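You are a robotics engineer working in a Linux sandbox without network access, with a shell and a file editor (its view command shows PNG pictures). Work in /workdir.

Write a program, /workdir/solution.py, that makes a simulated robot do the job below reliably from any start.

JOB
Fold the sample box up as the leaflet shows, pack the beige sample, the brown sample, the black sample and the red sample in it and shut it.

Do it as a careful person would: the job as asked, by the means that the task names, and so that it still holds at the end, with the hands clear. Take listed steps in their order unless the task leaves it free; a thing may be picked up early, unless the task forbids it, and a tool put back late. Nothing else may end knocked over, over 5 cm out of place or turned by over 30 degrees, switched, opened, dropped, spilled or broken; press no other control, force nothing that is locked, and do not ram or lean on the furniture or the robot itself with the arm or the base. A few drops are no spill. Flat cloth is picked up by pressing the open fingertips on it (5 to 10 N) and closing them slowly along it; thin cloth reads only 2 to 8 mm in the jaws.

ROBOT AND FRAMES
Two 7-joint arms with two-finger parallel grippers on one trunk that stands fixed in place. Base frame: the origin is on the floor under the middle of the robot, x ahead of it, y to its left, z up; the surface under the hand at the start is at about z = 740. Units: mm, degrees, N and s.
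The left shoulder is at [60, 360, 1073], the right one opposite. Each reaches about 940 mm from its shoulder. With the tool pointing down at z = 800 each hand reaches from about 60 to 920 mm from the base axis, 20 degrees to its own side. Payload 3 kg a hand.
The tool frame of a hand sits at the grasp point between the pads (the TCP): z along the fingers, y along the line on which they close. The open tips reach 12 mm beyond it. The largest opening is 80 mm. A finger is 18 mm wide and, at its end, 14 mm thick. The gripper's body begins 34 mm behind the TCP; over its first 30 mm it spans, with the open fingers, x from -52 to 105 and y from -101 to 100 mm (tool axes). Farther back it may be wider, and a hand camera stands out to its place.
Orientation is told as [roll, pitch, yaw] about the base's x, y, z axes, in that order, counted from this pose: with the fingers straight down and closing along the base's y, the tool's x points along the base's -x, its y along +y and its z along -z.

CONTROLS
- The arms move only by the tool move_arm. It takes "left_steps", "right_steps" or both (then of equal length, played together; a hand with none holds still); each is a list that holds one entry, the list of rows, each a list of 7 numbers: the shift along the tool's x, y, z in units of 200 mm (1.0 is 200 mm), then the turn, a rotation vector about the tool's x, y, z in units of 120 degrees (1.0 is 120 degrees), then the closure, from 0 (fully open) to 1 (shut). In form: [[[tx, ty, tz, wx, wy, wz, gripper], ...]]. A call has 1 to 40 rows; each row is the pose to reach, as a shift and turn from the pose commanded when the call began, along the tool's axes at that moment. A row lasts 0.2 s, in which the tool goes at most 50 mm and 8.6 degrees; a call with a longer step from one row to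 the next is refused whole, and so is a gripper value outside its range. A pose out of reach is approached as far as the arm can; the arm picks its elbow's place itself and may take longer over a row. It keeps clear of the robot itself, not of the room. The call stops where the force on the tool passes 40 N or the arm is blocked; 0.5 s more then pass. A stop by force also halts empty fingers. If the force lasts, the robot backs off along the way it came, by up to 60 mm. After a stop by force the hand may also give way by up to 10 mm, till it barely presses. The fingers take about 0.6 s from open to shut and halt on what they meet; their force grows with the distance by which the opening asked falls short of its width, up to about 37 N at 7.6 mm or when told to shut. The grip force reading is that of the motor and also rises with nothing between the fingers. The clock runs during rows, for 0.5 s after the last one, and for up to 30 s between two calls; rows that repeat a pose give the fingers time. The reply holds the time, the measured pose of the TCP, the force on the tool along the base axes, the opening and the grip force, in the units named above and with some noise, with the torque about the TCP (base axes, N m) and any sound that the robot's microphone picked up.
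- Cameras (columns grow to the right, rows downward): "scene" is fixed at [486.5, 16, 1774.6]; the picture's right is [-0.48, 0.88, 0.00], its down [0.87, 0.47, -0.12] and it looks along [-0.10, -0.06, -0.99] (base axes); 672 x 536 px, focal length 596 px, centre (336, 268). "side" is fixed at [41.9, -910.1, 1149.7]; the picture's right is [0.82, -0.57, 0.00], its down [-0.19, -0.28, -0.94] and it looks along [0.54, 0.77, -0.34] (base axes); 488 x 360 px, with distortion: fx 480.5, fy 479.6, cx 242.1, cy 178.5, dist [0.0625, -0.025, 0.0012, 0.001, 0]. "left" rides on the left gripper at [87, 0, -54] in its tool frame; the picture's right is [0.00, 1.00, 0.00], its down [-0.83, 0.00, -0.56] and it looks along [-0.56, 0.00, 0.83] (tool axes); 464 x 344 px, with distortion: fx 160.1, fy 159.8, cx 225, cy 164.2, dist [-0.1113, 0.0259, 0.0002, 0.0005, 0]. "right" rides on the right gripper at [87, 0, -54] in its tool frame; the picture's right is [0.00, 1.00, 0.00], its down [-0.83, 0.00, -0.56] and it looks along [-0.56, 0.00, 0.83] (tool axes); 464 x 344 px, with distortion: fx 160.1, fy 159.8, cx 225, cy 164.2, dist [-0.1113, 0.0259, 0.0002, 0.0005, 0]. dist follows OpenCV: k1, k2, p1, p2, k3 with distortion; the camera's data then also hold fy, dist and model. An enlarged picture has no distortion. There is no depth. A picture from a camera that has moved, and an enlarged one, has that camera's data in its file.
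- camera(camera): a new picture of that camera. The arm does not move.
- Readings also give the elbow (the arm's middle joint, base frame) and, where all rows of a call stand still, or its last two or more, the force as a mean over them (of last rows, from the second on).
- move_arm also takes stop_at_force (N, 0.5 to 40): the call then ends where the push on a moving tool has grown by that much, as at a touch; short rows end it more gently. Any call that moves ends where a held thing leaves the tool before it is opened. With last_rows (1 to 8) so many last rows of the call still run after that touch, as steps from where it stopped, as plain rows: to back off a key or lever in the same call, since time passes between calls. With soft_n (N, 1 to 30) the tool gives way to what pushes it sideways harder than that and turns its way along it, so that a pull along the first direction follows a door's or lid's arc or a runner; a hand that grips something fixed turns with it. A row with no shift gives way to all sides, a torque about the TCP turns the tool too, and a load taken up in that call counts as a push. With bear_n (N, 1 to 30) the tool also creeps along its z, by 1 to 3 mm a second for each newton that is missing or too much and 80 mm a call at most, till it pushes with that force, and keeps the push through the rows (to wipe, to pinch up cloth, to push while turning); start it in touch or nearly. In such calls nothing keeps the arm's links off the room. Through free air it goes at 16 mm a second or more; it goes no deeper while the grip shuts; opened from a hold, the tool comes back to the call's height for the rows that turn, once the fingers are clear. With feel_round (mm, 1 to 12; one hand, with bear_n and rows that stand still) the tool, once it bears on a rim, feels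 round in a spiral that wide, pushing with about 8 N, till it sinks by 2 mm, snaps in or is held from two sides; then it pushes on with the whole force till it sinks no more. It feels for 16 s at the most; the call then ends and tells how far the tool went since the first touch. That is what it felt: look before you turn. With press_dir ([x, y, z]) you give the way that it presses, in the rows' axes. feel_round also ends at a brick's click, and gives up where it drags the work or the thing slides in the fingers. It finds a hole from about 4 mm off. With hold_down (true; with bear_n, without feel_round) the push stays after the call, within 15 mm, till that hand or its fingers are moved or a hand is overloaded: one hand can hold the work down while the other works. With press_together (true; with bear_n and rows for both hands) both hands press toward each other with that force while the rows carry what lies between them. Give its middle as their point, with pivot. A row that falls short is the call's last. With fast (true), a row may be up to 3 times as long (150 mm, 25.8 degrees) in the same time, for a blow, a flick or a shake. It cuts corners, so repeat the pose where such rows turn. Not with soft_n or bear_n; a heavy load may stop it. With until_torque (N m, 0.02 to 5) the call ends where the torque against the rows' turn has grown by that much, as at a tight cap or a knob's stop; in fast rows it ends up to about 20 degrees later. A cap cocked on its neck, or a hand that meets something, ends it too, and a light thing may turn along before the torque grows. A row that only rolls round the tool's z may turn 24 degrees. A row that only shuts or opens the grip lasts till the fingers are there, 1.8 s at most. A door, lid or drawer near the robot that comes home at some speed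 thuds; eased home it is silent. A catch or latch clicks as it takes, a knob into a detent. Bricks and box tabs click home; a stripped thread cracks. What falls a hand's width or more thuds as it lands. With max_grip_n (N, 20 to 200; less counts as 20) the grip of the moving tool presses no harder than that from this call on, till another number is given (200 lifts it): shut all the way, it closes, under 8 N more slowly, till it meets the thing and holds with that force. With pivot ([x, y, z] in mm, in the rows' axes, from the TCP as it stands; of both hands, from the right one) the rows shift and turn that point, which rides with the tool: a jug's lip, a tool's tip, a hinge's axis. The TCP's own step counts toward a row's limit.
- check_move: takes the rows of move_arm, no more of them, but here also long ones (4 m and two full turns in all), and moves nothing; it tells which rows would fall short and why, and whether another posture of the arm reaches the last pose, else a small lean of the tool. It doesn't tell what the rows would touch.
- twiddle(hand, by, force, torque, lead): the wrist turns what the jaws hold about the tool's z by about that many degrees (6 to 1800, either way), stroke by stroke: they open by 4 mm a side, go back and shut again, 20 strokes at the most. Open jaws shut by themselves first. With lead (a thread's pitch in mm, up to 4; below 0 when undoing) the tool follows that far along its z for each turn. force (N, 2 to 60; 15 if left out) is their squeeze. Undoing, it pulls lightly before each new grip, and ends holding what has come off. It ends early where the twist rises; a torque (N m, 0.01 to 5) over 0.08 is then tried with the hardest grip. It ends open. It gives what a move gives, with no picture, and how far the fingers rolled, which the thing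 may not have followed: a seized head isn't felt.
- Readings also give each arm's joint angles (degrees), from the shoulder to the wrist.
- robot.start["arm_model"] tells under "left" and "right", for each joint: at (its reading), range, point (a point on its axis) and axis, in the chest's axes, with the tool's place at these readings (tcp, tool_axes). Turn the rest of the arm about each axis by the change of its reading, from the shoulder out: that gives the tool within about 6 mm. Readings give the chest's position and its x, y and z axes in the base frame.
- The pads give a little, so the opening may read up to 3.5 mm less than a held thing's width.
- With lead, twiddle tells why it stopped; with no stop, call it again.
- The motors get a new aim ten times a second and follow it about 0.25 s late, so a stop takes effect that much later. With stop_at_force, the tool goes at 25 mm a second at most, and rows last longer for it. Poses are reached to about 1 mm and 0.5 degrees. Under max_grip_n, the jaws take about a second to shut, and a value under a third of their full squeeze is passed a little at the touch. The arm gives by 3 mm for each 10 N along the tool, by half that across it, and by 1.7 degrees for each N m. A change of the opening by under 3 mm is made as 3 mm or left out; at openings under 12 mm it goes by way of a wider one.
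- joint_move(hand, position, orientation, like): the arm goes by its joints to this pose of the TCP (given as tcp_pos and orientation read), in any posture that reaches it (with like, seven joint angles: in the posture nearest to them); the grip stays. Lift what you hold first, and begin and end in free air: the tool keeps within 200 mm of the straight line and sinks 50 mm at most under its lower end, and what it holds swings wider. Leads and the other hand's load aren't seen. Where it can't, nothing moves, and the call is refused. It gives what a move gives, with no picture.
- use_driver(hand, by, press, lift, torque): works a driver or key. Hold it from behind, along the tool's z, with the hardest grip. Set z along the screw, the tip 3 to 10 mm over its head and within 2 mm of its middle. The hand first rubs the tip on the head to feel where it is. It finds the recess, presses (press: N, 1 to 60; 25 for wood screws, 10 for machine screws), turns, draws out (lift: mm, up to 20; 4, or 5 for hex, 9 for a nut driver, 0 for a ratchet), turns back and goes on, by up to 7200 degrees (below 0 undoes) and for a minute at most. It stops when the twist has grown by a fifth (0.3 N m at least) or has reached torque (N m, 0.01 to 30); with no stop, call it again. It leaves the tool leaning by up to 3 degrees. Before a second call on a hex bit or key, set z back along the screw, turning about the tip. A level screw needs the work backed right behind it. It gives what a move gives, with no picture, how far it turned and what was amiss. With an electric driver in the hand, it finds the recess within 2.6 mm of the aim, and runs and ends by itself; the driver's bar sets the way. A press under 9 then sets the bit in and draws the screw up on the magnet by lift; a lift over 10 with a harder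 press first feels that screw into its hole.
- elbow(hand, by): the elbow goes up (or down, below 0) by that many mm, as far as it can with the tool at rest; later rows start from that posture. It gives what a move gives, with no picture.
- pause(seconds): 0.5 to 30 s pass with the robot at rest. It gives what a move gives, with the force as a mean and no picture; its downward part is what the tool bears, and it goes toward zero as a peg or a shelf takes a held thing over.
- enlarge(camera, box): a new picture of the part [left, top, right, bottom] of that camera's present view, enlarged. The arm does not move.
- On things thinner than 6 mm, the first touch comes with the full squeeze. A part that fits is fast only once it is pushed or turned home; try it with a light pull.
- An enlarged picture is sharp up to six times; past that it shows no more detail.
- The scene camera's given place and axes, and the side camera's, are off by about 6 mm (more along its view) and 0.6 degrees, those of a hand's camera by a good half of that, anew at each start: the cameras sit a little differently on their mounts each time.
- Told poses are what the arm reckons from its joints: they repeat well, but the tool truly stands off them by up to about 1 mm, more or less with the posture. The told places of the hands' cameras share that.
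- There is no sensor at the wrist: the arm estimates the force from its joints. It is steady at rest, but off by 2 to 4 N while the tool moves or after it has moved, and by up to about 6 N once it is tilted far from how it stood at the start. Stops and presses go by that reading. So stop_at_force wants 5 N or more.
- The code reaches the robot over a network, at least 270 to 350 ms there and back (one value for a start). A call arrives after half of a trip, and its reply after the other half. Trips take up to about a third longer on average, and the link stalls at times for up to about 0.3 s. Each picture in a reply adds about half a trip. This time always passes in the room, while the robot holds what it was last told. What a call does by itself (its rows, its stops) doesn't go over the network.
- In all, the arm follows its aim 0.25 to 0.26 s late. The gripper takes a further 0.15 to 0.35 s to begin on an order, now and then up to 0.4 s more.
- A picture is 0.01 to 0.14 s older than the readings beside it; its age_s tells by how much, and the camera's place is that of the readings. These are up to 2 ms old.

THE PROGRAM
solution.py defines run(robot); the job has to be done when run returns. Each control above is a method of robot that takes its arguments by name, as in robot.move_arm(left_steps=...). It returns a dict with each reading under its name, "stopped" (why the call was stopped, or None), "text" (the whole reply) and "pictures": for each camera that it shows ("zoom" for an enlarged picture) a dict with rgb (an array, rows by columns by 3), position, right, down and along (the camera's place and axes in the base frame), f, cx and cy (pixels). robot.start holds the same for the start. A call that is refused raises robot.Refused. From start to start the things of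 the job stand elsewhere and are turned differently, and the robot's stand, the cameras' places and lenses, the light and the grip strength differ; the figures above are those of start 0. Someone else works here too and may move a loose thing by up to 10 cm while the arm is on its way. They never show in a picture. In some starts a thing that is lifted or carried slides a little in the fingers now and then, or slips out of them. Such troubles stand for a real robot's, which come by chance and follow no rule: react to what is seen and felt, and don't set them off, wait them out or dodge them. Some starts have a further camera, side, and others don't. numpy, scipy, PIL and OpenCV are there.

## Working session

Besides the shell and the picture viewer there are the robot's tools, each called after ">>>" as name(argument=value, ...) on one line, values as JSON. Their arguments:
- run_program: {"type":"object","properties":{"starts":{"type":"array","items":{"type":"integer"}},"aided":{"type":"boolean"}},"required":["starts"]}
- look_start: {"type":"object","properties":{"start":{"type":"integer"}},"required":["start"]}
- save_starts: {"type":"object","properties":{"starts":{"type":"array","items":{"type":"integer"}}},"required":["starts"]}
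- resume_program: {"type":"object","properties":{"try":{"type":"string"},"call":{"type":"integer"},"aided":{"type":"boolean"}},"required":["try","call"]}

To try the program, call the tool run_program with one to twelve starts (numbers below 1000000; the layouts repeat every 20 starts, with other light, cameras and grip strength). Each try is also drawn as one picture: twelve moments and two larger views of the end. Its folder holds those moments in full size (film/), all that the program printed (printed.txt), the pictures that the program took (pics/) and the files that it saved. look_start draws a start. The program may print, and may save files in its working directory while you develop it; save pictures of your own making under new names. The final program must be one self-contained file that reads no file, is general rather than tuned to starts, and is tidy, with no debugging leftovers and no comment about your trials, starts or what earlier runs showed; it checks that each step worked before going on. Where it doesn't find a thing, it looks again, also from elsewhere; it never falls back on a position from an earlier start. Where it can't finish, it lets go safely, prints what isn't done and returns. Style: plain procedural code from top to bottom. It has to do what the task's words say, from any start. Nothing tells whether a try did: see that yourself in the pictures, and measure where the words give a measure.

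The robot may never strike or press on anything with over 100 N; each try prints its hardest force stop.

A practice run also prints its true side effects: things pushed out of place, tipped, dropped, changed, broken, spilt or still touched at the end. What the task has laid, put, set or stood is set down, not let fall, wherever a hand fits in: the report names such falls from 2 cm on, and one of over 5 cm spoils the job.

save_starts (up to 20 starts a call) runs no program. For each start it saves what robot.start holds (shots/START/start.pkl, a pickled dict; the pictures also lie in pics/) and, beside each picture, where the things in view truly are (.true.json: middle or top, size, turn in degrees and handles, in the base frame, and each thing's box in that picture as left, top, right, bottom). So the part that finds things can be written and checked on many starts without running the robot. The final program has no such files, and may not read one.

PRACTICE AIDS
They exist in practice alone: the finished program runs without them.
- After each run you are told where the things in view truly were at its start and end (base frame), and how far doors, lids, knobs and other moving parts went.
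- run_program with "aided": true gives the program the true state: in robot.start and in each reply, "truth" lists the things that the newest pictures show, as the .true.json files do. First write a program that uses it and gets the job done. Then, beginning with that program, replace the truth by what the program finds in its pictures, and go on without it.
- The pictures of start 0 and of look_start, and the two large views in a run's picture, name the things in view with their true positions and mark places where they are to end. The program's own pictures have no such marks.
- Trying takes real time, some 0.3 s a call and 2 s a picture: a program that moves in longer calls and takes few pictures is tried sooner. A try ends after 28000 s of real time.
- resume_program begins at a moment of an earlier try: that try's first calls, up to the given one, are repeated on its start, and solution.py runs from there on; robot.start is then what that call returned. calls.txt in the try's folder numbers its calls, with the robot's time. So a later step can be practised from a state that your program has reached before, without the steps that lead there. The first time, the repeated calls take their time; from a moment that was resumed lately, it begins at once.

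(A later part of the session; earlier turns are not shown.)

```bash
cd /workdir && cat dev/lib.py
```

```text
import numpy as np, pickle, re
from PIL import Image
from scipy.spatial.transform import Rotation as Rot
np.set_printoptions(precision=1,suppress=True,linewidth=200)
R0=np.diag([-1.,1,-1])
S={}
def log(*a):
    with open('log.txt','a') as f: print(*a,file=f)
def rot(ax,deg):
    a={'x':[1,0,0],'y':[0,1,0],'z':[0,0,1]}[ax] if isinstance(ax,str) else ax
    a=np.array(a,float); return Rot.from_rotvec(a/np.linalg.norm(a)*np.radians(deg)).as_matrix()
def meas(r,h):
    return np.array(r[h+'_tcp_pos'],float), Rot.from_euler('xyz',r[h+'_orientation'],degrees=True).as_matrix()@R0
def init(robot):
    S['robot']=robot; r=robot.start; S['last']=r; S['n']=0; S['truth']={}
    S['cmd']={h:meas(r,h)+(r[h+'_gripper_width'],) for h in ('left','right')}
    note(r)
    S['side']=r.get('pictures',{}).get('side'); S['scene']=r.get('pictures',{}).get('scene')
def note(r):
    for t in r.get('truth') or []:
        if t['name']!='sample': S['truth'][t['name']]=t
def setbox(c=None,yaw=None):
    if c is None:
        b=S['truth']['sample box']; c=b['centre']; yaw=b['yaw']-180
    S['c']=np.array([c[0],c[1],740.]); S['B']=rot('z',yaw); S['yaw']=yaw
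def W(p): return S['c']+S['B']@np.array(p,float)
def P(tip,R=None,w=0,at=(0,0,12)):
    "tip in box frame; R: rotation from the downward pose in box frame"
    Rw=S['B']@(np.eye(3) if R is None else R)@R0
    return (W(tip)-Rw@np.array(at,float),Rw,w)
def interp(a,b,n):
    rv=Rot.from_matrix(a[1].T@b[1]).as_rotvec()
    return [(a[0]+(b[0]-a[0])*t,a[1]@Rot.from_rotvec(rv*t).as_matrix(),a[2]+(b[2]-a[2])*t) for t in np.arange(1,n+1)/n]
def go(left=None,right=None,mm=40,deg=8,hold=0,tag=None,**kw):
    ways={h:(w if isinstance(w,list) else [w]) for h,w in (('left',left),('right',right)) if w is not None}
    n=max(len(w) for w in ways.values())
    rows={h:[] for h in ways}; cur={h:S['cmd'][h] for h in ways}
    for i in range(n):
        k=1
        for h,w in ways.items():
            b=w[min(i,len(w)-1)]; a=cur[h]
            k=max(k,int(np.ceil(np.linalg.norm(b[0]-a[0])/mm)),int(np.ceil(np.degrees(Rot.from_matrix(a[1].T@b[1]).magnitude())/deg)))
        for h,w in ways.items():
            b=w[min(i,len(w)-1)]; rows[h]+=interp(cur[h],b,k); cur[h]=b
    for h in ways: rows[h]+=[cur[h]]*hold
    N=len(rows[h])
    for s in range(0,N,40):
        a={}
        for h in ways:
            p0,Rr,_=S['cmd'][h]
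            a[h+'_steps']=[[[float(v) for v in np.r_[Rr.T@(p-p0)/200,np.degrees(Rot.from_matrix(Rr.T@R).as_rotvec())/120,np.clip(1-w/80,0,1)]] for p,R,w in rows[h][s:s+40]]]
        r=S['robot'].move_arm(**a,**kw); S['n']+=1; S['last']=r; note(r)
        for h in ways:
            S['cmd'][h]=rows[h][s:s+40][-1]
            if r['stopped'] or 'bear_n' in kw or 'soft_n' in kw: S['cmd'][h]=meas(r,h)+(S['cmd'][h][2],)
        if r['stopped']: break
    rep(tag or '',r,list(ways))
    return r
def jm(h,pose,like=None):
    o=Rot.from_matrix(pose[1]@R0).as_euler('xyz',degrees=True)
    kw={'like':[float(a) for a in like]} if like is not None else {}
    r=S['robot'].joint_move(hand=h,position=[float(v) for v in pose[0]],orientation=[float(v) for v in o],**kw)
    S['n']+=1; S['last']=r; note(r); S['cmd'][h]=(pose[0],pose[1],S['cmd'][h][2]); rep('jm',r,[h]); return r
def tip(h,r=None,at=(0,0,12)):
    p,R=meas(r or S['last'],h); return S['B'].T@(p+R@np.array(at,float)-S['c'])
def angles(r):
    N={'left side':'sF','right side':'sN','left front ear':'efF','right front ear':'efN','left back ear':'ebF','right back ear':'ebN','front wall':'fw','wall top':'top','inner wall':'in','back wall':'bw','lid':'lid','lid flap':'flap','left lid wing':'wF','right lid wing':'wN'}
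    T={t['name'][11:]:t['now'] for t in r.get('truth') or [] if 'now' in t and t['name'].startswith('sample box')}
    return ' '.join(f"{v}={T[k]:.0f}" for k,v in N.items() if k in T and abs(T[k])>1.5)
def rep(tag,r,hs=('left','right')):
    s=f"[{S['n']}] {tag} {r.get('clock') or ''}"
    for h in ('left','right'):
        if h+'_tcp_pos' not in r: continue
        f=S['B'].T@np.array(r[h+'_ft_force'])
        if h in hs: s+=f" {h[0].upper()} tip{tip(h,r)} err{S['B'].T@(meas(r,h)[0]-S['cmd'][h][0])} F{f} w{r[h+'_gripper_width']} g{r[h+'_grip_force']:.0f}"
        elif S.get('both'): s+=f" {h[0].upper()} F{f}"
    known=('clock','left_','right_','chest','left joints','right joints')
    extra=[l for l in r['text'].split('\n') if not l.startswith(known) and l!=r['stopped'] and 'its own' not in l and not l.startswith('stops so far')]
    b=[t for t in r.get('truth') or [] if t['name']=='sample box']
    bs=f" box{S['B'].T@(np.array(b[0]['centre'])-S['c'])} dy{(b[0]['yaw']-S['yaw'])%360-180:.0f} tilt{b[0]['tilt']}" if b else ''
    if 'left_joint angles' in r:
        with open('joints.txt','a') as f: print(S['n'],*[v for h in ('left','right') for k in ('_tcp_pos','_orientation','_joint angles','_elbow') for v in r[h+k]],file=f)
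    log(s,'|',angles(r),bs,'|',(r["stopped"] or "")[:S.get("cut",90)],*extra)
def shot(name,at=(0,0,30),half=150,cam='side'):
    p=S[cam]
    if p is None: p=S[cam]=S['robot'].camera(camera=cam)['pictures'][cam]; S['n']+=1
    d=W(at)-p['position']; z=d@p['along']; H,Wd=p['rgb'].shape[:2]
    u=p['cx']+p['f']*(d@p['right'])/z; v=p['cy']+p['f']*(d@p['down'])/z; h=half*p['f']/z
    r=S['robot'].enlarge(camera=cam,box=[max(0,int(u-h*Wd/H)),max(0,int(v-h)),min(Wd,int(u+h*Wd/H)),min(H,int(v+h))]); S['n']+=1; note(r)
    Image.fromarray(r['pictures']['zoom']['rgb']).save(f"v{S['n']:03d}_{name}.png"); rep('shot '+name,r,[]); return r
def cam(c,name=''):
    r=S['robot'].camera(camera=c); S['n']+=1; note(r)
    Image.fromarray(r['pictures'][c]['rgb']).save(f"v{S['n']:03d}_{c}{name}.png"); rep('cam '+c,r,[]); return r['pictures'][c]
def pause(t):
    r=S['robot'].pause(seconds=t); S['n']+=1; S['last']=r; note(r); rep('pause',r,[]); return r
def shift(h,d,w=None):
    p,R,w0=S['cmd'][h]; return (p+S['B']@np.array(d,float),R,w0 if w is None else w)
def press(h,n):
    "hold down vertically"
    p,R,w=S['cmd'][h]
    return go(**{h:(p,R,w)},hold=3,bear_n=n,hold_down=True,press_dir=[float(v) for v in R.T@np.array([0,0,-1.])],tag='bear')
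def sind(a): return np.sin(np.radians(a))
def cosd(a): return np.cos(np.radians(a))

def fork(hinge,n,u,z,phi,w,s=1):
    "pivot (inner finger's back corner) at hinge+u*n, height z; outer finger raised by phi; s: sign of tool y along n"
    n=np.array(n,float); Z=np.array([0,0,1.])
    ey=n*cosd(phi)+Z*sind(phi); ez=n*sind(phi)-Z*cosd(phi)
    T=np.array(hinge,float)+n*u+Z*z+(w/2+14)*ey
    Rw=S['B']@np.c_[np.cross(s*ey,ez),s*ey,ez]
    return (W(T)-12*Rw[:,2],Rw,w)
def arc(d,L,th,h):
    "gap and tilt that put the edge of a panel L long at th on the outer pad, h above the tip"
    E=np.array([d+L*cosd(th),L*sind(th)-1.3]); q=np.sqrt(E@E-h*h)
    return np.degrees(np.arctan2(E[1],E[0])-np.arctan2(h,q)),q-14
def O(yaw,ty=0,tx=0):
    "yaw 0: camera to -X; wrist leans by ty toward +Y and tx toward +X"
    return rot('x',-ty)@rot('y',tx)@rot('z',yaw)
def pol(L,a): return L*cosd(a),L*sind(a)
def post(h,pose,q3=35):
    q,e=postures(h,pose[0],pose[1],[q3]); r=jm(h,pose,q[0])
    if abs(S['cmd'][h][2]-pose[2])>1: go(**{h:pose},hold=3,tag='grip')
    return r
def up(h,z=120):
    p,R,w=S['cmd'][h]; return (np.r_[p[:2],740+z+12],R,w)

def move_box(d):
    S['c']=S['c']+S['B']@np.array(d,float)
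def truebox():
    r=S['last']; b=[t for t in r.get('truth') or [] if t['name']=='sample box']
    if b: setbox(b[0]['centre'],b[0]['yaw']-180)

NM={'sF':'left side','sN':'right side','efF':'left front ear','efN':'right front ear','ebF':'left back ear','ebN':'right back ear','fw':'front wall','top':'wall top','in':'inner wall','bw':'back wall','lid':'lid','flap':'lid flap','wF':'left lid wing','wN':'right lid wing'}
class Abort(Exception): pass
def need(k,lo,hi=999):
    a=S['truth'].get('sample box '+NM[k],{}).get('now')
    if a is not None and not lo<=a<=hi: log('ABORT',k,a); raise Abort()
def hold(h,X,Y,R,w=80,n=28,z0=3.7,high=70):
    go(**{h:[P([X,Y,max(z0+3,high)],R,w),P([X,Y,z0+5],R,w)]},tag='low'); f0=np.array(S['last'][h+'_ft_force'])
    go(**{h:P([X,Y,z0-0.3*n],R,w)},mm=3,tag='in')
    r=press(h,n)
    f=np.array(r[h+'_ft_force'])-f0; f[2]=0
    if np.linalg.norm(f)>3:
        p,Rr,w=S['cmd'][h]
        go(**{h:(p+0.3*f,Rr,w)},hold=3,bear_n=n,hold_down=True,press_dir=[float(v) for v in Rr.T@np.array([0,0,-1.])],tag='ease')
def sidefold(h,sg,Y,R,hinge=86.6,L=47,top=143,wait=4,key=None):
    z0=0
    Q=lambda u,z: P([sg*(hinge+u+14),Y,z+z0],R,0)
    G=lambda w,**k: go(**{h:w},**k)
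    G([Q(L+7,80),Q(L+7,6)],tag='over')
    G([Q(L+7,-5)],mm=1.5,stop_at_force=5,tag='table'); z0=tip(h)[2]
    G([Q(L+7,0.3),Q(L-10,0.3)],mm=3,stop_at_force=5,tag='edge')
    hinge=sg*tip(h)[0]-14-L; log('hinge',hinge)
    G([Q(L-5,0.2)]+[Q(*pol(L-5.5,a)) for a in (10,20,30,40,48)],mm=6,hold=1,tag='p1')
    G([Q(L+4,30),Q(L+4,4)],mm=10,hold=1,tag='rel')
    need(key,12)
    G([Q(L*cosd(a)-3.5,max(2,L*sind(a)-11)) for a in (15,22,31,40,50,62,75)],mm=6,hold=1,tag='p2')
    G([Q(*pol(L-11,a)) for a in np.linspace(90,top,5)],mm=8,hold=1,tag='top')
    pause(wait)
    G([Q(*pol(L-11,110)),Q(25,L-10),Q(25,80)],mm=15,hold=1,tag='rel')
def ear(h,sx,sy,R,top=135,wait=1):
    def E(a,r=38,z=27): return P([sx*(91-r*sind(a)),sy*(78.2+r*cosd(a)),z],R,0)
    go(**{h:[up(h,80),E(-42,z=80),E(-42)]},tag='at ear')
    go(**{h:[E(a) for a in np.linspace(-25,top,11)]},mm=12,hold=1+5*wait,tag='eartop')
    go(**{h:[E(top-40),E(top-40,z=80)]},mm=15,hold=1,tag='rel')
def run(robot):
    try: main(robot)
    except Abort: pass
def PW(x,y,z,yaw,w):
    return (np.array([x,y,740+z+12.]),rot('z',yaw)@R0,w)
def samples(r): return [t for t in r.get('truth') or [] if t['name']=='sample']
def carry(s,x,y,h='left'):
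    c=s['centre']; yaw=(s['yaw']+135)%180-135
    go(**{h:[up(h,100),PW(c[0],c[1],70,yaw,80),PW(c[0],c[1],4,yaw,80)]},tag='at sample')
    go(**{h:PW(c[0],c[1],4,yaw,0)},tag='grip')
    go(**{h:[PW(c[0],c[1],30,yaw,0),PW(x,y,30,0,0),PW(x,y,4.5,0,0)]},tag='carry')
    go(**{h:PW(x,y,4.5,0,80)},tag='open')
    go(**{h:PW(x,y,60,0,80)},tag='up')
def drag(c,yaw):
    c0,y0=S['c'][:2].copy(),S['yaw']; HL,HR=O(0,12,15),O(0,-12,15)
    go(left=[up('left',60),P([0,90,60],HL,0),P([0,90,14],HL,0)],right=[up('right',60),P([0,-200,60],HR,0),P([0,-200,14],HR,0)],hold=1,tag='drag at')
    go(left=P([0,90,3.5],HL,0),right=P([0,-200,3.5],HR,0),mm=4,tag='down')
    L,R=[],[]
    n=int(max(np.linalg.norm(c-c0)+200*abs(np.radians(yaw-y0)),30)/25)+1
    for t in np.arange(1,n+1)/n:
        setbox(c0+(c-c0)*t,y0+(yaw-y0)*t); L.append(P([0,90,6.5],HL,0)); R.append(P([0,-200,6.5],HR,0))
    go(left=L,right=R,hold=1,bear_n=12,tag='drag')
    go(left=up('left',40),right=up('right',40),tag='up'); truebox()
def ear(h,sx,sy,yaw,top=155,wait=1,w=36):
    def E(u,v,z,lean=0): return P([sx*(86.6-u-w/2),sy*(78.2+v),z],O(yaw,5*sy,sx*lean),w)
    go(**{h:[up(h,80)[:2]+(w,),E(-22,44,80,6),E(-22,44,13,6)]},tag='at ear')
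    path=[E(36*sind(a)-5,36*cosd(a)+10,13,6) for a in (-10,5,20,35,50)]+[E(32,24,17,3),E(43,10,22)]
    go(**{h:path},mm=8,tag='ear1')
    path=[E(10+36*sind(a),10+36*cosd(a),22) for a in np.linspace(105,top,4)]
    go(**{h:path},mm=10,hold=1+5*wait,tag='eartop')
    go(**{h:[E(44,0,22),E(44,8,80)]},mm=15,hold=1,tag='rel')
def F(Y,z,t,w,X,lean=0,back=0):
    "fork: corner of the rear finger (pad side, or its back with back=14) at Y,z"
    return P([X,Y+(back+w/2)*cosd(t),z-(back+w/2)*sind(t)],O(0,t,lean),w)
def frontwall(h='left'):
    G=lambda p,**k: go(**{h:p},**k); hinge=81.6; L=102.4; z0=0
    Q=lambda u,z: F(hinge+u,z+z0,0,0,45,0,14)
    G([Q(L+7,80),Q(L+7,6)],hold=2,tag='over')
    G([Q(L+7,-5)],mm=1.5,stop_at_force=5,tag='table'); z0=tip(h)[2]
    G([Q(L+7,0.3),Q(L-10,0.3)],mm=3,stop_at_force=5,tag='edge')
    hinge=tip(h)[1]-14-L; log('hinge',hinge)
    G([Q(L-3.5,0.2)]+[Q(*pol(L-4-0.1*a,a)) for a in (6,12,20,28,36,44,52)],mm=8,hold=3,tag='p1')
    H=lambda u,z,t=20,X=45,lean=0: P([X,hinge+u-40*cosd(t),z+z0+40*sind(t)],O(0,t,lean),80)
    G([Q(L+10,85),H(L+8,75),H(L+8,6)],mm=20,hold=1,tag='rel')
    shot('rel',(0,110,50),120)
    G([H(96,7),H(82,18),H(66,42),H(42,60,20,52,5),H(14,54,20,58,10)],mm=8,hold=1,tag='hook')
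    G([H(0,40,20,58,10)],mm=6,hold=15,tag='wall')
    shot('wall',(0,90,50),120)
    G([H(45,42,20,58,10),H(70,55,20,58,10),H(75,100,20,58,10)],mm=15,hold=1,tag='rel')
def roll(h='left',w=48):
    G=lambda p,**k: go(**{h:p},**k)
    B=lambda Y,z,t=25: F(Y,z,t,w,58,10,14)
    C=lambda Y,z,t,w=w: F(Y,z,t,w,58,10)
    G([B(150,125),B(150,64),B(118,70)],mm=20,hold=1,tag='behind')
    shot('behind',(0,90,50),120)
    G([B(92,74),C(80,73,25)],mm=8,hold=1,tag='roll0')
    G([C(62,65,25)],mm=8,hold=1,tag='roll1')
    shot('roll1',(0,90,50),120)
    G([C(48,53,20),C(40,44,12)],mm=8,hold=1,tag='roll2')
    G([C(38,30,0)],mm=8,hold=1,tag='roll3')
    shot('roll3',(0,90,50),120)

def lift(h,dz=25):
    go(**{h:shift(h,[0,0,dz])},hold=1,tag='lift'); S['cmd'][h]=meas(S['last'],h)+(S['cmd'][h][2],)
def frontwall(h='left'):
    G=lambda p,**k: go(**{h:p},**k); hinge=81.6; L=102.4; z0=0
    Q=lambda u,z: F(hinge+u,z+z0,0,0,45,6,14)
    G([Q(L+7,80),Q(L+7,10),Q(L+7,4)],hold=2,tag='over')
    G([Q(L+7,-5)],mm=1.2,stop_at_force=5,tag='table'); z0=tip(h)[2]
    if S['last']['right_ft_force'][2]<15: press('right',28)
    G([Q(L+7,0.3),Q(L-10,0.3)],mm=3,stop_at_force=5,tag='edge')
    log('hinge',tip(h)[1]-14-L)
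    G([Q(L-6,0.2)]+[Q(*pol(L-7-0.25*a,a)) for a in (6,12,20,28,36)],mm=8,hold=5,tag='p1')
    H=lambda u,z,t=20,X=45,lean=0: P([X,hinge+u-40*cosd(t),z+z0+40*sind(t)],O(0,t,lean),80)
    G([Q(L+10,65),H(L+8,65),H(L+8,6)],mm=20,hold=1,tag='rel')
    need('top',3)
    G([H(96,7),H(82,18),H(66,42),H(42,62,20,52,5),H(14,68,20,58,10),H(0,70,20,58,10)],mm=8,hold=15,tag='hook')
    shot('wall',(0,90,50),120)
    G([H(45,66,20,58,10),H(75,66,20,58,10),H(75,110,20,58,10)],mm=15,hold=1,tag='rel')
def bear(h,way,n,d,**k):
    return go(**{h:way},bear_n=n,press_dir=[float(v) for v in S['cmd'][h][1].T@S['B']@np.array(d,float)],**k)
def frontwall(h='left'):
    G=lambda p,**k: go(**{h:p},**k); hinge=81.6; L=102.4; z0=0
    Q=lambda u,z: F(hinge+u,z+z0,0,0,45,6,14)
    G([Q(L+7,80),Q(L+7,10),Q(L+7,4)],hold=2,tag='over')
    G([Q(L+7,-5)],mm=1.2,stop_at_force=5,tag='table'); z0=tip(h)[2]
    if S['last']['right_ft_force'][2]<15: press('right',28)
    G([Q(L+7,0.3),Q(L-2,0.3)],mm=3,hold=1,tag='edge')
    bear(h,[Q(L-2,0.3)]*3+[Q(L-2-z*z/110,z) for z in (3,8,14,20,27,34)],9,[0,-1,0],tag='p1')
    H=lambda u,z,t=20,X=45,lean=0: P([X,hinge+u-40*cosd(t),z+z0+40*sind(t)],O(0,t,lean),80)
    G([Q(L+10,45),H(L+8,45),H(L+8,6)],mm=20,hold=1,tag='rel')
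    need('top',3)
    G([H(96,7),H(82,18),H(66,42),H(42,62,20,50,0),H(14,68,20,50,0),H(0,70,20,50,0)],mm=8,hold=15,tag='hook')
    shot('wall',(0,90,50),120)
    G([H(45,66,20,50,0),H(75,66,20,50,0),H(75,110,20,50,0)],mm=15,hold=1,tag='rel')
def sidefold(h,sg,Y,R,hinge=86.6,L=47,top=143,wait=4,key=None):
    z0=0
    Q=lambda u,z: P([sg*(hinge+u+14),Y,z+z0],R,0)
    G=lambda w,**k: go(**{h:w},**k)
    G([Q(L+7,80),Q(L+7,10),Q(L+7,4)],hold=1,tag='over')
    G([Q(L+7,-5)],mm=1.2,stop_at_force=5,tag='table'); z0=tip(h)[2]
    G([Q(L+7,0.3),Q(L-2,0.3)],mm=4,hold=1,tag='edge')
    bear(h,[Q(L-2,0.3)]*3+[Q(*pol(L-2,a)) for a in (4,10,17,24,31,38,45)],10,[-sg,0,0],tag='p1')
    G([Q(L+4,30),Q(L+4,4)],mm=10,hold=1,tag='rel')
    need(key,5)
    G([Q(L*cosd(a)-3.5,max(2,L*sind(a)-11)) for a in (15,22,31,40,50,62,75)],mm=6,hold=1,tag='p2')
    G([Q(*pol(L-11,a)) for a in np.linspace(90,top,5)],mm=8,hold=1,tag='top')
    while wait>0: pause(min(wait,30)); wait-=30
    G([Q(*pol(L-11,110)),Q(25,L-10),Q(25,80)],mm=15,hold=1,tag='rel')
def frontwall(h='left'):
    G=lambda p,**k: go(**{h:p},**k); hinge=81.6; L=102.4; z0=0
    Q=lambda u,z: F(hinge+u,z+z0,0,0,45,6,14)
    G([Q(L+7,80),Q(L+7,10),Q(L+7,4)],hold=2,tag='over')
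    G([Q(L+7,-5)],mm=1.2,stop_at_force=5,tag='table'); z0=tip(h)[2]
    if S['last']['right_ft_force'][2]<15: press('right',28)
    G([Q(L+7,0.3),Q(L-2,0.3)],mm=3,hold=1,tag='edge')
    bear(h,[Q(L-2,0.3)]*3+[Q(L-2-z*z/80,z) for z in (3,8,14,20,27,34,41,47,52)],9,[0,-1,0],tag='p1')
    H=lambda u,z,t=20,X=45,lean=0: P([X,hinge+u-40*cosd(t),z+z0+40*sind(t)],O(0,t,lean),80)
    G([Q(L+10,60),H(L+8,60),H(L+8,6)],mm=20,hold=1,tag='rel')
    need('top',3)
    G([H(96,7),H(82,18),H(66,42),H(42,62,20,52,5),H(14,68,20,58,10),H(0,70,20,58,10)],mm=8,hold=15,tag='hook')
    shot('wall',(0,90,50),120)
    G([H(45,66,20,58,10),H(75,66,20,58,10),H(75,110,20,58,10)],mm=15,hold=1,tag='rel')
def sidefold(h,sg,Y,R,hinge=86.6,L=47,top=154,wait=8,key=None):
    z0=0
    Q=lambda u,z: P([sg*(hinge+u+14),Y,z+z0],R,0)
    G=lambda w,**k: go(**{h:w},**k)
    G([Q(L+7,80),Q(L+7,10),Q(L+7,4)],hold=1,tag='over')
    G([Q(L+7,-5)],mm=1.2,stop_at_force=5,tag='table'); z0=tip(h)[2]
    G([Q(L+7,0.3),Q(L,0.3),Q(L-3,0.3),Q(L-6,0.2)]+[Q(*pol(L-7,a)) for a in (10,20,30,40,48)],mm=6,hold=1,tag='p1')
    G([Q(L+4,30),Q(L+4,3)],mm=10,hold=1,tag='rel')
    need(key,5)
    G([Q(L*cosd(a)-4,max(2,L*sind(a)-11)) for a in (15,22,31,40,50,62,75)],mm=6,hold=1,tag='p2')
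    G([Q(*pol(L-11,a)) for a in np.linspace(90,top,6)],mm=8,hold=1,tag='top')
    pause(wait)
    G([Q(*pol(L-11,110)),Q(25,L-10),Q(25,80)],mm=15,hold=1,tag='rel')
def nudge(h,sx,Y,yaw,w=36):
    E=lambda u,z: P([sx*(88+u-w/2),Y,z],O(yaw,8*np.sign(Y)),w)
    go(**{h:[E(24,80),E(24,33)]},tag='at side'); go(**{h:E(0,33)},mm=6,hold=2,tag='nudge'); go(**{h:[E(14,33),E(14,80)]},mm=15,tag='rel')
def frontwall(h='left'):
    G=lambda p,**k: go(**{h:p},**k); hinge=81.6; L=102.4; z0=0
    Q=lambda u,z: F(hinge+u,z+z0,0,0,45,6,14)
    G([Q(L+7,80),Q(L+7,10),Q(L+7,4)],hold=2,tag='over')
    G([Q(L+7,-5)],mm=1.2,stop_at_force=5,tag='table'); z0=tip(h)[2]
    if S['last']['right_ft_force'][2]<15: press('right',28)
    G([Q(L+7,0.3),Q(L,0.3),Q(L-3,0.3),Q(L-6,0.2)]+[Q(*pol(L-7-0.25*a,a)) for a in (6,12,20,28,36)],mm=8,hold=5,tag='p1')
    H=lambda u,z,t=20,X=45,lean=0: P([X,hinge+u-40*cosd(t),z+z0+40*sind(t)],O(0,t,lean),80)
    G([Q(L+10,60),H(L+8,60),H(L+8,6)],mm=20,hold=1,tag='rel')
    need('top',3)
    G([H(96,7),H(82,18),H(66,42),H(42,62,20,52,5),H(14,68,20,58,10),H(0,70,20,58,10)],mm=8,hold=15,tag='hook')
    G([H(45,66,20,58,10),H(75,66,20,58,10),H(75,110,20,58,10)],mm=15,hold=1,tag='rel')
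def fold(h,base,n,L,R,top,wait,key=None,Rtop=None):
    z0=0; n=np.array([*n,0.]); base=np.array([*base,0.]); Z=np.array([0,0,1.])
    def Q(u,z,R=R):
        e=R@np.array([0,1,0.]); e=e*np.sign(e@n)
        return P(base+n*u+Z*(z+z0)+14*e,R,0)
    G=lambda w,**k: go(**{h:w},**k)
    G([Q(L+7,70),Q(L+7,10),Q(L+7,4)],hold=1,tag='over')
    G([Q(L+7,-5)],mm=1.2,stop_at_force=5,tag='table'); z0=tip(h)[2]
    G([Q(L+7,0.3),Q(L,0.3),Q(L-3,0.3),Q(L-6,0.2)]+[Q(*pol(L-7,a)) for a in (10,20,30,40,48)],mm=6,hold=1,tag='p1')
    G([Q(L+4,25),Q(L+4,2)],mm=10,hold=1,tag='rel')
    need(key,5)
    G([Q(L*cosd(a)-4.5,max(1.5,L*sind(a)-10)) for a in (15,22,31,40,50,62,75)],mm=6,hold=1,tag='p2')
    G([Q(*pol(L-9,a),R if Rtop is None else Rtop) for a in np.linspace(90,top,6)],mm=8,hold=1,tag='top')
    pause(wait)
    G([Q(*pol(L-9,110),R if Rtop is None else Rtop),Q(20,L-9),Q(20,70)],mm=15,hold=1,tag='rel')
def XF(Y,z,t,X=0):
    "x-face of closed fingers (yaw 90), its tip corner toward +Y at Y,z; wrist leans t toward -Y"
    return P([X,Y-9*cosd(t),z-9*sind(t)],O(90,-t),0)
def chain(bw,lid,r=153.1,off=1.3):
    b=bw+lid
    return -81.6-47*cosd(bw)-r*cosd(b)-off*sind(b),1.3+47*sind(bw)+r*sind(b)-off*cosd(b)
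def pack(s,X,Y,yaw,h='left'):
    c=s['centre']; a=(s['yaw']+90+180)%180-180
    go(**{h:[up(h,110)[:2]+(80,),PW(c[0],c[1],80,a,80),PW(c[0],c[1],6,a,80)]},tag='at sample')
    go(**{h:PW(c[0],c[1],6,a,0)},tag='grip')
    go(**{h:[PW(c[0],c[1],75,a,0),P([X,Y,75],O(yaw),0),P([X,Y,16],O(yaw),0)]},tag='carry')
    go(**{h:P([X,Y,7],O(yaw),0)},mm=2,stop_at_force=6,tag='down')
    go(**{h:shift(h,[0,0,0],73)},tag='open')
    go(**{h:P([X,Y,80],O(yaw),73)},tag='up')
```

```bash
cd /workdir && cat dev/model.py dev/kin.py dev/e3.py dev/mk.sh dev/res.sh
```

```text
import numpy as np
from scipy.spatial.transform import Rotation as Rot
# Franka chain in the right arm's convention; the left arm is its mirror image
RANGE=np.array([[-164,164],[-99,99],[-164,164],[6,174],[-164,164],[-33,179],[-209,119.]])
DH=[(0,0,0),(0,0,-90),(0,316,90),(82.5,0,90),(-82.5,384,-90),(0,0,90),(88,0,90)]
M=np.diag([1,-1,1.])
def frames(q):
    f=np.radians([q[0],q[1],q[2],-q[3],q[4],180-q[5],q[6]+45])
    T=np.eye(4); T[:3,3]=[60,-360,1073]; out=[]
    for (a,d,al),t in zip(DH,f):
        ca,sa,c,s=np.cos(np.radians(al)),np.sin(np.radians(al)),np.cos(t),np.sin(t)
        T=T@np.array([[c,-s,0,a],[s*ca,c*ca,-sa,-d*sa],[s*sa,c*sa,ca,d*ca],[0,0,0,1]]); out.append(T)
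    E=np.eye(4); E[:3,:3]=Rot.from_euler('z',135,degrees=True).as_matrix(); E[2,3]=207
    out.append(T@E); return out
SG=np.array([1,1,1,-1,1,-1,1])
def fk(h,q):
    T=frames(q)[-1]; p,R=T[:3,3],T[:3,:3]
    return (p,R) if h=='right' else (M@p,M@R@M)
def ik(h,p,R,q,bias=0.15,it=40,rest=None):
    if h=='left': p,R=M@p,M@R@M
    q=np.array(q,float)
    for k in range(it):
        F=frames(q); T=F[-1]
        e=np.r_[(p-T[:3,3])/300,Rot.from_matrix(R@T[:3,:3].T).as_rotvec()]
        J=np.array([np.r_[np.cross(f[:3,2],T[:3,3]-f[:3,3])/300,f[:3,2]]*s for f,s in zip(F[:7],SG)]).T
        Ji=J.T@np.linalg.inv(J@J.T+1e-4*np.eye(6))
        dq=Ji@e
        if k<3 and bias:
            g=np.zeros(7); g[2]=-np.radians(q[2]-(q[0] if rest is None else rest)*0.4); g[4]=-0.3*np.radians(q[4])
            dq+=(np.eye(7)-Ji@J)@g*bias
        n=np.abs(dq).max()
        if n>0.2: dq*=0.2/n
        q=np.clip(q+np.degrees(dq),RANGE[:,0],RANGE[:,1])
        if k>=3 and np.linalg.norm(e)<3e-4: break
    return q,np.linalg.norm(e[:3])*300,np.degrees(np.linalg.norm(e[3:]))
def cap(a,b,r,n=None):
    a,b=np.array(a,float),np.array(b,float); n=n or max(2,int(np.linalg.norm(b-a)/(0.5*r))+1)
    return [np.r_[a+(b-a)*t,r] for t in np.linspace(0,1,n)]
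LINK={0:cap([0,0,-190],[0,0,0],65),1:cap([0,0,-65],[0,0,65],62)+cap([0,0,0],[0,-190,0],60),2:cap([0,0,-120],[0,0,-70],60)+cap([0,0,-70],[82,55,0],58),
 3:cap([0,0,-55],[0,0,55],58)+cap([0,0,55],[-82,70,0],58)+cap([-82,70,0],[-82,120,0],58),
 4:cap([0,0,-260],[0,20,-200],58)+cap([0,55,-190],[0,95,-60],36)+cap([0,70,0],[0,82,0],52),
 5:cap([0,0,-5],[0,0,10],50)+cap([0,0,8],[88,10,0],48)+cap([88,-15,0],[88,45,0],46),
 6:cap([0,0,60],[0,0,80],45)}
LINK={k:np.array(v) for k,v in LINK.items()}
def handboxes(w):
    B=[([-21,-101,-44],[21,101,-34]),([-28,-103,-80],[28,103,-44]),([-32,-103,-126],[32,103,-80]),([-28,-100,-155],[28,100,-126]),([-52,-16,-92],[-26,16,-53]),([68,-16,-73],[106,16,-34]),([55,-6,-90],[80,6,-62]),([28,-6,-112],[58,6,-80])]
    for s in (1,-1):
        for lo,hi in (([-9,0,-6],[9,14,12]),([-10,7,-14],[10,20,-6]),([-10.5,10,-34],[10.5,26,-14])):
            y=sorted([s*(w/2+lo[1]),s*(w/2+hi[1])]); B.append(([lo[0],y[0],lo[2]],[hi[0],y[1],hi[2]]))
    return np.array(B,float)
_c={}
def handpts(w,step=12):
    k=(round(w/4),step)
    if k not in _c:
        P=[]
        for lo,hi in handboxes(w):
            g=np.stack(np.meshgrid(*[np.linspace(a,b,max(2,int((b-a)/step)+1)) for a,b in zip(lo,hi)]),-1).reshape(-1,3)
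            P.append(g[((g==lo)|(g==hi)).any(1)])
        _c[k]=np.vstack(P)
    return _c[k]
def spheres(h,q):
    F=frames(q); S=np.vstack([np.c_[v[:,:3]@F[k][:3,:3].T+F[k][:3,3],v[:,3],np.full(len(v),k+1)] for k,v in LINK.items()])
    if h=='left': S[:,1]*=-1
    return S
def boxdist(P,p,R,B):
    L=(P-p)@R; d=np.maximum(B[None,:,0]-L[:,None],L[:,None]-B[None,:,1])
    return np.linalg.norm(np.maximum(d,0),axis=2)+np.minimum(d.max(2),0)
def clearance(ql,qr,wl,wr):
    A,B=spheres('left',ql),spheres('right',qr); pl,Rl=fk('left',ql); pr,Rr=fk('right',qr)
    D=np.linalg.norm(A[:,None,:3]-B[None,:,:3],axis=2)-A[:,None,3]-B[None,:,3]; i,j=np.unravel_index(D.argmin(),D.shape)
    c=[(D.min(),f'L{A[i,4]:.0f}-R{B[j,4]:.0f}')]
    D=boxdist(A[:,:3],pr,Rr,handboxes(wr)).min(1)-A[:,3]; c.append((D.min(),f'L{A[D.argmin(),4]:.0f}-Rhand'))
    D=boxdist(B[:,:3],pl,Rl,handboxes(wl)).min(1)-B[:,3]; c.append((D.min(),f'Lhand-R{B[D.argmin(),4]:.0f}'))
    if np.linalg.norm(pl-pr)<330:
        D=boxdist(handpts(wl)@Rl.T+pl,pr,Rr,handboxes(wr)); c.append((D.min(),f'Lhand-Rhand{np.unravel_index(D.argmin(),D.shape)[1]}'))
    return min(c)
if __name__=='__main__':
    import pickle
    np.set_printoptions(precision=2,suppress=True)
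    for i in (0,5):
        d=pickle.load(open(f'/workdir/shots/{i}/start.pkl','rb'))
        for h in ('left','right'): print(fk(h,d['arm_model'][h]['at']),d[h+'_tcp_pos'])
    from lib import *
    setbox([467,-171],-21)
    for X,z in ((66,15),(60,54),(80,25),(143,0)):
        l=P([-40,0,6],rot('y',-20),60); r=P([X,0,z],rot('z',180),40)
        ql,qr=[30,0,10,130,0,50,30],[10,0,5,130,0,50,-130]
        for k in range(8): ql=ik('left',l[0],l[1],ql)[0]; qr=ik('right',r[0],r[1],qr)[0]
        print(X,z,ql,qr,clearance(ql,qr,60,40))
import numpy as np
from scipy.spatial.transform import Rotation as Rot
from model import RANGE,DH,M,SG,LINK,handboxes,handpts,boxdist
E7=np.eye(4); E7[:3,:3]=Rot.from_euler('z',135,degrees=True).as_matrix(); E7[2,3]=207
def frames(q):
    f=np.radians(q*SG+[0,0,0,0,0,180,45]); N=len(q)
    T=np.tile(np.eye(4),(N,1,1)); T[:,:3,3]=[60,-360,1073]; out=[]
    for k,(a,d,al) in enumerate(DH):
        ca,sa,c,s=np.cos(np.radians(al)),np.sin(np.radians(al)),np.cos(f[:,k]),np.sin(f[:,k])
        A=np.zeros((N,4,4)); A[:,0,0]=c; A[:,0,1]=-s; A[:,0,3]=a; A[:,1,0]=s*ca; A[:,1,1]=c*ca; A[:,1,2]=-sa; A[:,1,3]=-d*sa
        A[:,2,0]=s*sa; A[:,2,1]=c*sa; A[:,2,2]=ca; A[:,2,3]=d*ca; A[:,3,3]=1
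        T=T@A; out.append(T)
    out.append(T@E7); return np.stack(out,1)
def ik(h,p,R,q,free=np.ones(7),it=30):
    if h=='left': p,R=M@p,M@R@M
    q=np.array(q,float)
    for k in range(it):
        F=frames(q); T=F[:,7]
        e=np.c_[(p-T[:,:3,3])/300,Rot.from_matrix(R@T[:,:3,:3].transpose(0,2,1)).as_rotvec()]
        if np.abs(e).max()<3e-4: break
        z=F[:,:7,:3,2]; J=(np.concatenate([np.cross(z,T[:,None,:3,3]-F[:,:7,:3,3])/300,z],2)*(SG*free)[:,None])
        dq=(J@np.linalg.solve(J.transpose(0,2,1)@J+1e-4*np.eye(6),e[...,None]))[...,0]
        dq*=np.minimum(1,0.25/(np.abs(dq).max(1,keepdims=True)+1e-9)); q=np.clip(q+np.degrees(dq),RANGE[:,0],RANGE[:,1])
    return q,np.linalg.norm(e,axis=1)*300
def postures(h,p,R,q3s):
    pp,RR=(M@p,M@R@M) if h=='left' else (p,R)
    az=np.degrees(np.arctan2(pp[1]+360,pp[0]-60)); yaw=np.degrees(np.arctan2(-RR[1,0],-RR[0,0])); yaw=(yaw+110)%360-110
    q=np.array([[az-0.7*s,35,s,120,-0.7*s,35,az-yaw+0.6*s] for s in q3s],float)
    return ik(h,p,R,q,np.array([1,1,0,1,1,1,1.]),60)
def follow(h,q,poses):
    Q=[];E=[]; a=poses[0]
    for b in poses:
        rv=Rot.from_matrix(a[1].T@b[1]).as_rotvec(); n=max(1,int(np.linalg.norm(b[0]-a[0])/30+np.linalg.norm(rv)/0.2))
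        for t in np.arange(1,n+1)/n:
            ps=(a[0]+(b[0]-a[0])*t,a[1]@Rot.from_rotvec(rv*t).as_matrix(),b[2])
            q,e=ik(h,ps[0],ps[1],q,it=6); Q.append((q,ps)); E.append(e)
        a=b
    return Q,np.max(E,0)
def spheres(h,q):
    F=frames(q); S=np.concatenate([np.concatenate([np.einsum('kj,nij->nki',v[:,:3],F[:,k,:3,:3])+F[:,None,k,:3,3],np.broadcast_to(v[:,3:],(len(q),len(v),1))],2) for k,v in LINK.items() if k>=2],1)
    if h=='left': S[...,1]*=-1
    return S
def tobox(S,pose): return (boxdist(S[...,:3].reshape(-1,3),pose[0],pose[1],handboxes(pose[2])).min(1).reshape(S.shape[:2])-S[...,3]).min(1)
def handgap(a,b): return boxdist(handpts(a[2])@a[1].T+a[0],b[0],b[1],handboxes(b[2])).min()
def pairgap(ha,qa,pa,hb,qb,pb):
    A,B=spheres(ha,qa),spheres(hb,qb)
    D=(np.linalg.norm(A[:,None,:,None,:3]-B[None,:,None,:,:3],axis=4)-A[:,None,:,None,3]-B[None,:,None,:,3]).min((2,3))
    return np.minimum(D,np.minimum(tobox(A,pb)[:,None],tobox(B,pa)[None]))
def margin(q): return np.minimum(q-RANGE[:,0],RANGE[:,1]-q).min(1)
def main(robot):
    init(robot); S['both']=1
    setbox(); S['cmd']['right']=S['cmd']['right'][:2]+(0,)
    lift('left'); go(left=up('left',100)); truebox()
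    HL=O(-90,30)
    go(left=[P([87,50,90],HL,30),P([87,50,32],HL,30)],hold=1,tag='at side')
    go(left=P([87,50,32],HL,0),tag='grip')
    post('right',XF(-300,70,5)); truebox()
    G=lambda w,**k: go(right=w,**k)
    G([XF(-290,10,5),XF(-290,2.5,5)],mm=15,hold=2,tag='low')
    G([XF(-283,2.5,5),XF(-279,2.5,5)]+[XF(*chain(b,l,150),t) for b,l,t in((2,8,5),(8,18,5),(18,27,10),(32,33,20))],mm=10,hold=1,tag='lift')
    shot('lift',(0,-80,60),200)
    G([XF(*chain(b,l,r),t) for b,l,r,t in((50,30,120,30),(70,24,80,38),(88,18,45,40))],mm=12,hold=15,tag='wall')
    shot('wall',(0,-80,60),200)
    G([XF(-190,80,40),XF(-270,90,40),XF(-290,200,30)],mm=25,hold=1,tag='rel')
    go(left=shift('left',[0,0,0],30),tag='open'); go(left=[P([87,50,90],HL,30),P([0,200,110],O(-90),80)])
    ss=sorted(samples(cam('scene') and S['robot'].camera(camera='scene')),key=lambda s:s['centre'][0]); log(len(ss)); truebox()
    for s,(X,Y,yaw) in zip(ss,((-49,7,0),(49,7,0),(0,7,0),(0,-52,-90))): pack(s,X,Y,yaw)
    go(left=P([0,230,110],O(-90),0))
    shot('packed',(0,-80,60),200)
#!/bin/bash
cd /workdir; (sed '/^if __name__/,$d' dev/model.py; grep -v '^from model' dev/kin.py; cat dev/lib.py "$@") > solution.py; python3 -m py_compile solution.py
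#!/bin/bash
cd /workdir; date +%T; python3 dev/view.py; tail -n ${1:-60} $(ls -d runs/* | tail -1)/log.txt
```

```bash
cd /workdir && cat dev/view.py dev/chk.py && tail -5 runs/036_start18/log.txt | cut -c1-260 && tail -3 runs/036_start18/calls.txt | cut -c1-200 && cat runs/037_start18/log.txt | cut -c1-220 | head -30
```

```text
import sys,glob,os
from PIL import Image, ImageDraw
d=sorted(glob.glob('/workdir/runs/*'))[-1] if len(sys.argv)<2 or sys.argv[1]=='-' else glob.glob(f'/workdir/runs/{sys.argv[1]}*')[0]
fs=sorted(glob.glob(d+'/v[0-9]*.png'))
if len(sys.argv)>2: fs=eval('fs['+sys.argv[2]+']')
n=len(fs)
if not n: print(d); sys.exit()
n=len(fs); c=min(n,4 if n>6 else 3); W,H=(488,360)
M=Image.new('RGB',(W*c,H*((n+c-1)//c)))
for i,f in enumerate(fs):
    im=Image.open(f).convert('RGB').resize((W,H),Image.LANCZOS); ImageDraw.Draw(im).text((4,4),os.path.basename(f),fill='yellow',stroke_width=1,stroke_fill='black'); M.paste(im,((i%c)*W,(i//c)*H))
M.save('/tmp/v.png'); print(d,n)
import sys,glob; sys.path.insert(0,'dev')
from model import *
np.set_printoptions(precision=0,suppress=True,linewidth=200)
d=sorted(glob.glob('runs/*'))[-1] if len(sys.argv)<2 else glob.glob(f'runs/{sys.argv[1]}*')[0]
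for l in np.loadtxt(d+'/joints.txt'):
    L,R=l[1:17],l[17:33]; c=clearance(L[6:13],R[6:13],40,40)
    print(int(l[0]),L[:3],L[6:13],R[:3],R[6:13],round(c[0]),c[1])
[32] p2 388.8 L F[ 1.3  2.3 29.1] R tip[  49.9 -303.4   28.7] err[-0.1 -2.3  0.7] F[-2.3 -4.6  2.2] w0.0 g19 | sF=89 sN=89 ebF=85 ebN=84 in=100 flap=75 wF=94 wN=93  box[1. 1. 2.] dy1 tilt0 | 
[33] top 392.4 L F[ 2.4  1.1 28. ] R tip[  50.5 -266.5    6.5] err[ 0.4 -0.6  7.3] F[-5.8 -1.7 19.5] w0.0 g19 | sF=89 sN=89 ebF=85 ebN=84 in=100 flap=168 wF=94 wN=93  box[1. 1. 2.] dy1 tilt0 | 
[34] pause 401.3 L F[ 2.4  1.1 27.9] R F[-4.8 -1.2 18.6] | sF=89 sN=89 ebF=85 ebN=84 in=100 flap=169 wF=94 wN=93  box[0. 1. 2.] dy1 tilt0 | 
[35] rel 404.2 L F[ 1.5  2.1 29. ] R tip[  50.4 -316.1   71.3] err[ 0.4 -0.4  0.3] F[0.6 0.4 0.1] w0.0 g19 | sF=89 sN=89 ebF=85 ebN=84 in=100 flap=101 wF=94 wN=93  box[0. 1. 2.] dy1 tilt0 | 
[37] shot lid  | sF=89 sN=89 ebF=85 ebN=84 in=100 flap=101 wF=94 wN=93  box[0. 1. 2.] dy1 tilt0 | 
158 404.2 s move_arm
159 404.6 s camera
160 405.2 s enlarge
[1] lift 405.4 L tip[  -4.5 -163.1   11.5] err[ -5.2   2.2 -18.3] F[ 0.2  2.  -2.3] w0.0 g18 R F[0.4 0.1 0.2] | sF=89 sN=89 ebF=85 ebN=84 in=100 flap=101 wF=94 wN=93  box[-1.9  2.1  2. ] dy-1 tilt0 | 
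[2]  406.9 L tip[  -4.7 -162.8  100.1] err[-0.2  0.3 -0.3] F[ 0.6  1.6 -2.1] w0.0 g18 R F[ 0.4 -0.6  0.2] | sF=89 sN=89 ebF=85 ebN=84 top=79 flap=101 wF=94 wN=93  box[-1.9  2.1  2. ] dy-1 tilt0 | 
[3] at side 409.6 L tip[87.5 50.1 32.4] err[0.5 0.1 0.4] F[ 1.2  1.5 -0.3] w29.9 g0 R F[0.9 0.2 0.2] | sF=89 sN=89 ebF=85 fw=90 top=79 in=100 flap=101 wF=94 wN=93  box[0. 0. 2.] dy0 tilt0 | 
[4] grip 411.1 L tip[87.5 50.  32. ] err[ 0.5 -0.   0. ] F[1.3 1.6 0.2] w2.9 g24 R F[1.  0.1 0.2] | sF=90 sN=89 ebF=85 fw=90 top=79 in=100 flap=101 wF=94 wN=93  box[ 1. -0.  2.] dy0 tilt0 | 
[5] jm 414.1 L F[ 0.8  2.  -1.7] R tip[   0.2 -308.7   68.8] err[ 0.2  0.4 -0.4] F[ 1.4 -0.  -1. ] w0.0 g18 | sF=90 sN=89 ebF=85 fw=90 top=79 in=100 flap=101 wF=94 wN=93  box[1. 1. 2.] dy0 tilt0 | 
[6] low 416.6 L F[ 0.8  1.7 -1. ] R tip[  -0.1 -299.1    2.1] err[-0.1 -0.   0.4] F[ 2.4 -0.1 -1.1] w0.0 g18 | sF=90 sN=89 ebF=85 fw=90 top=79 in=100 flap=101 wF=94 wN=93  box[0. 0. 2.] dy0 tilt0 | 
[7] lift 422.1 L F[ 0.4  0.7 -1.5] R tip[  -0.4 -194.2  158.4] err[-0.4  0.3 -0.1] F[ 2.   0.2 -0.4] w0.0 g19 | sF=90 sN=89 ebF=85 fw=90 top=79 in=100 lid=11 flap=100 wF=94 wN=93  box[0. 0. 2.] dy0 tilt0 | 
[9] shot lift  | sF=90 sN=89 ebF=85 fw=90 top=79 in=100 lid=11 flap=100 wF=94 wN=93  box[0. 0. 2.] dy0 tilt0 | 
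[10] wall 430.2 L F[ 1.   1.6 -0.4] R tip[ -0.  -79.1  85.9] err[-0.  -0.1 -0.2] F[ 2.4 -0.7 -1.9] w0.0 g19 | sF=90 sN=89 ebF=85 ebN=84 fw=90 top=79 in=100 lid=11 wF=94  box[0. 0. 2.] dy0 tilt0 | 
[11] shot wall  | sF=90 sN=89 ebF=85 ebN=84 fw=90 top=79 in=100 lid=11 wF=94  box[0. 0. 2.] dy0 tilt0 | 
[12] rel 434.7 L F[ 1.2  0.7 -0.4] R tip[  -0.4 -297.8  195.2] err[-0.4 -0.  -0.3] F[ 2.  -0.  -2.2] w0.0 g19 | sF=90 sN=89 ebF=85 ebN=84 fw=90 top=79 in=100 flap=98 wF=93  box[0. 0. 2.] dy0 tilt0 | 
[13] open 436.2 L tip[86.4 49.2 32.2] err[0.4 0.2 0.2] F[ 1.   0.8 -0.4] w29.5 g0 R F[ 1.9  0.2 -2.2] | sF=90 sN=89 ebF=85 ebN=84 fw=90 top=79 in=100 flap=98 wF=93  box[0. 0. 1.] dy0 tilt0 | 
[14]  438.8 L tip[  0.2 199.7 110.2] err[ 0.2 -0.3  0.2] F[ 0.9  0.9 -1.2] w79.9 g0 R F[ 2.8  0.6 -2.7] | sF=90 sN=89 fw=90 top=79 in=100 lid=11 flap=98 wF=93 wN=93  box[0. 0. 1.] dy0 tilt0 | 
[15] cam scene  | sF=90 sN=89 fw=90 top=79 in=100 lid=11 flap=98 wF=93 wN=93  box[0. 0. 1.] dy0 tilt0 |  taken
4
[16] at sample 442.7 L tip[-85.9 332.9   6.7] err[0.3 0.4 0.7] F[-0.7 -1.1 -2.2] w79.9 g0 R F[ 1.3 -0.4 -0.9] | ebF=85 ebN=84 fw=90 top=79 in=100 lid=11 flap=98 wF=93 wN=93  box[0. 0. 1.] dy0 tilt0 | 
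[17] grip 444.6 L tip[-85.5 332.6   5.9] err[ 0.7  0.1 -0.1] F[-0.3  0.5 -2.3] w65.2 g24 R F[ 1.7  0.1 -2. ] | ebF=85 ebN=84 fw=90 top=79 in=100 lid=11 flap=98 wF=93 wN=93  box[0. 0. 1.] dy0 tilt0 | 
[18] carry 448.8 L tip[-49.    6.9  16.4] err[ 0.  -0.1  0.4] F[ 0.4 -0.6 -2. ] w65.2 g24 R F[ 2.  -0.1 -1.5] | sF=90 sN=89 ebF=85 ebN=84 fw=90 top=79 in=100 flap=98 wN=93  box[0. 0. 1.] dy0 tilt0 | 
[19] down 450.7 L tip[-48.8   6.5   8.8] err[ 0.2 -0.5  1.8] F[-0.7 -0.2  1.5] w65.2 g23 R F[ 2.1 -0.  -1.6] | sF=90 sN=89 ebF=85 ebN=84 fw=90 top=79 in=100 flap=98 wN=93  box[0. 0. 1.] dy0 tilt0 | 
[20] open 452.1 L tip[-48.7   6.6   6.8] err[ 0.3 -0.4 -0.2] F[ 0.8 -0.  -1. ] w73.4 g0 R F[ 2.  -0.1 -1.6] | sF=90 sN=89 ebF=85 ebN=84 fw=90 top=79 in=100 flap=98 wN=93  box[0. 0. 1.] dy0 tilt0 | 
[21] up 453.6 L tip[-49.    7.4  80.4] err[0.  0.4 0.4] F[ 0.9 -0.8 -3.1] w73.4 g0 R F[ 1.6  0.4 -2. ] | sF=90 sN=89 ebF=85 ebN=84 fw=90 top=79 in=100 flap=98 wF=93  box[0. 0. 1.] dy0 tilt0 | 
[22] at sample 457.7 L tip[  6.4 331.9  17.9] err[0. 0. 0.] F[ 0.   1.3 -1. ] w79.9 g0 R F[ 2.1 -0.3 -2. ] | ebF=85 ebN=84 fw=90 top=79 in=100 lid=11 flap=98 wF=93 wN=93  box[0. 0. 1.] dy0 tilt0 | stopped in row 15 (left
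[23] grip 459.2 L tip[  4.8 330.1  17.5] err[0. 0. 0.] F[-0.3  0.5  3.7] w14.0 g2 R F[ 2.   0.5 -1.3] | ebF=85 ebN=84 fw=90 top=79 in=100 lid=11 flap=98 wF=93 wN=93  box[0. 0. 1.] dy0 tilt0 | stopped in row 1 (left hand)
[24] carry 464.0 L tip[48.4  7.  16.2] err[-0.7 -0.   0.2] F[-0.8  0.9 -1.2] w0.0 g17 R F[ 1.8  0.6 -1.7] | sF=90 sN=89 ebF=85 ebN=84 fw=90 top=79 in=100 flap=98 wF=93  box[0. 0. 1.] dy0 tilt0 | 
[25] down 465.9 L tip[48.3  6.6  6.9] err[-0.8 -0.4 -0.1] F[ 0.4  1.4 -1.8] w0.0 g17 R F[ 1.8  0.5 -1.7] | sF=90 sN=89 ebF=85 ebN=84 fw=90 top=79 in=100 flap=98 wF=93  box[0. 0. 1.] dy0 tilt0 | 
[26] open 467.6 L tip[48.3  6.6  6.9] err[-0.8 -0.4 -0.1] F[ 0.5  1.4 -1.9] w73.1 g0 R F[ 1.8  0.5 -1.8] | sF=90 sN=89 ebF=85 ebN=84 fw=90 top=79 in=100 flap=98 wF=93  box[0. 0. 1.] dy0 tilt0 | 
[27] up 468.9 L tip[47.8  7.2 79.5] err[-1.3  0.2 -0.5] F[-0.3 -0.1 -2.5] w73.1 g0 R F[ 2.   0.4 -3.4] | sF=90 sN=89 ebF=85 ebN=84 fw=90 top=79 in=100 flap=98 wF=93  box[0. 0. 1.] dy0 tilt0 | 
[28] at sample 473.0 L tip[ 93.5 329.7   6.1] err[-1.3  0.2  0.1] F[ 0.3  0.1 -3. ] w79.9 g0 R F[ 1.6  0.9 -1.4] | ebF=85 ebN=84 fw=90 top=79 in=100 lid=11 flap=98 wF=93 wN=93  box[0. 0. 1.] dy0 tilt0 | 
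[29] grip 475.0 L tip[ 93.5 329.7   6.3] err[-1.4  0.2  0.3] F[ 1.  -0.2 -3.4] w65.2 g23 R F[ 1.8  0.4 -1.4] | ebF=85 ebN=84 fw=90 top=79 in=100 lid=11 flap=98 wF=93 wN=93  box[0. 0. 1.] dy0 tilt0 | 
[30] carry 479.1 L tip[-0.7  7.6 16.2] err[-0.8  0.6  0.2] F[ 0.1  1.4 -2. ] w65.2 g24 R F[ 2.3  0.5 -2. ] | sF=90 sN=89 ebF=85 ebN=84 fw=90 top=79 in=100 lid=11 flap=98  box[0. 0. 1.] dy0 tilt0 | 
```

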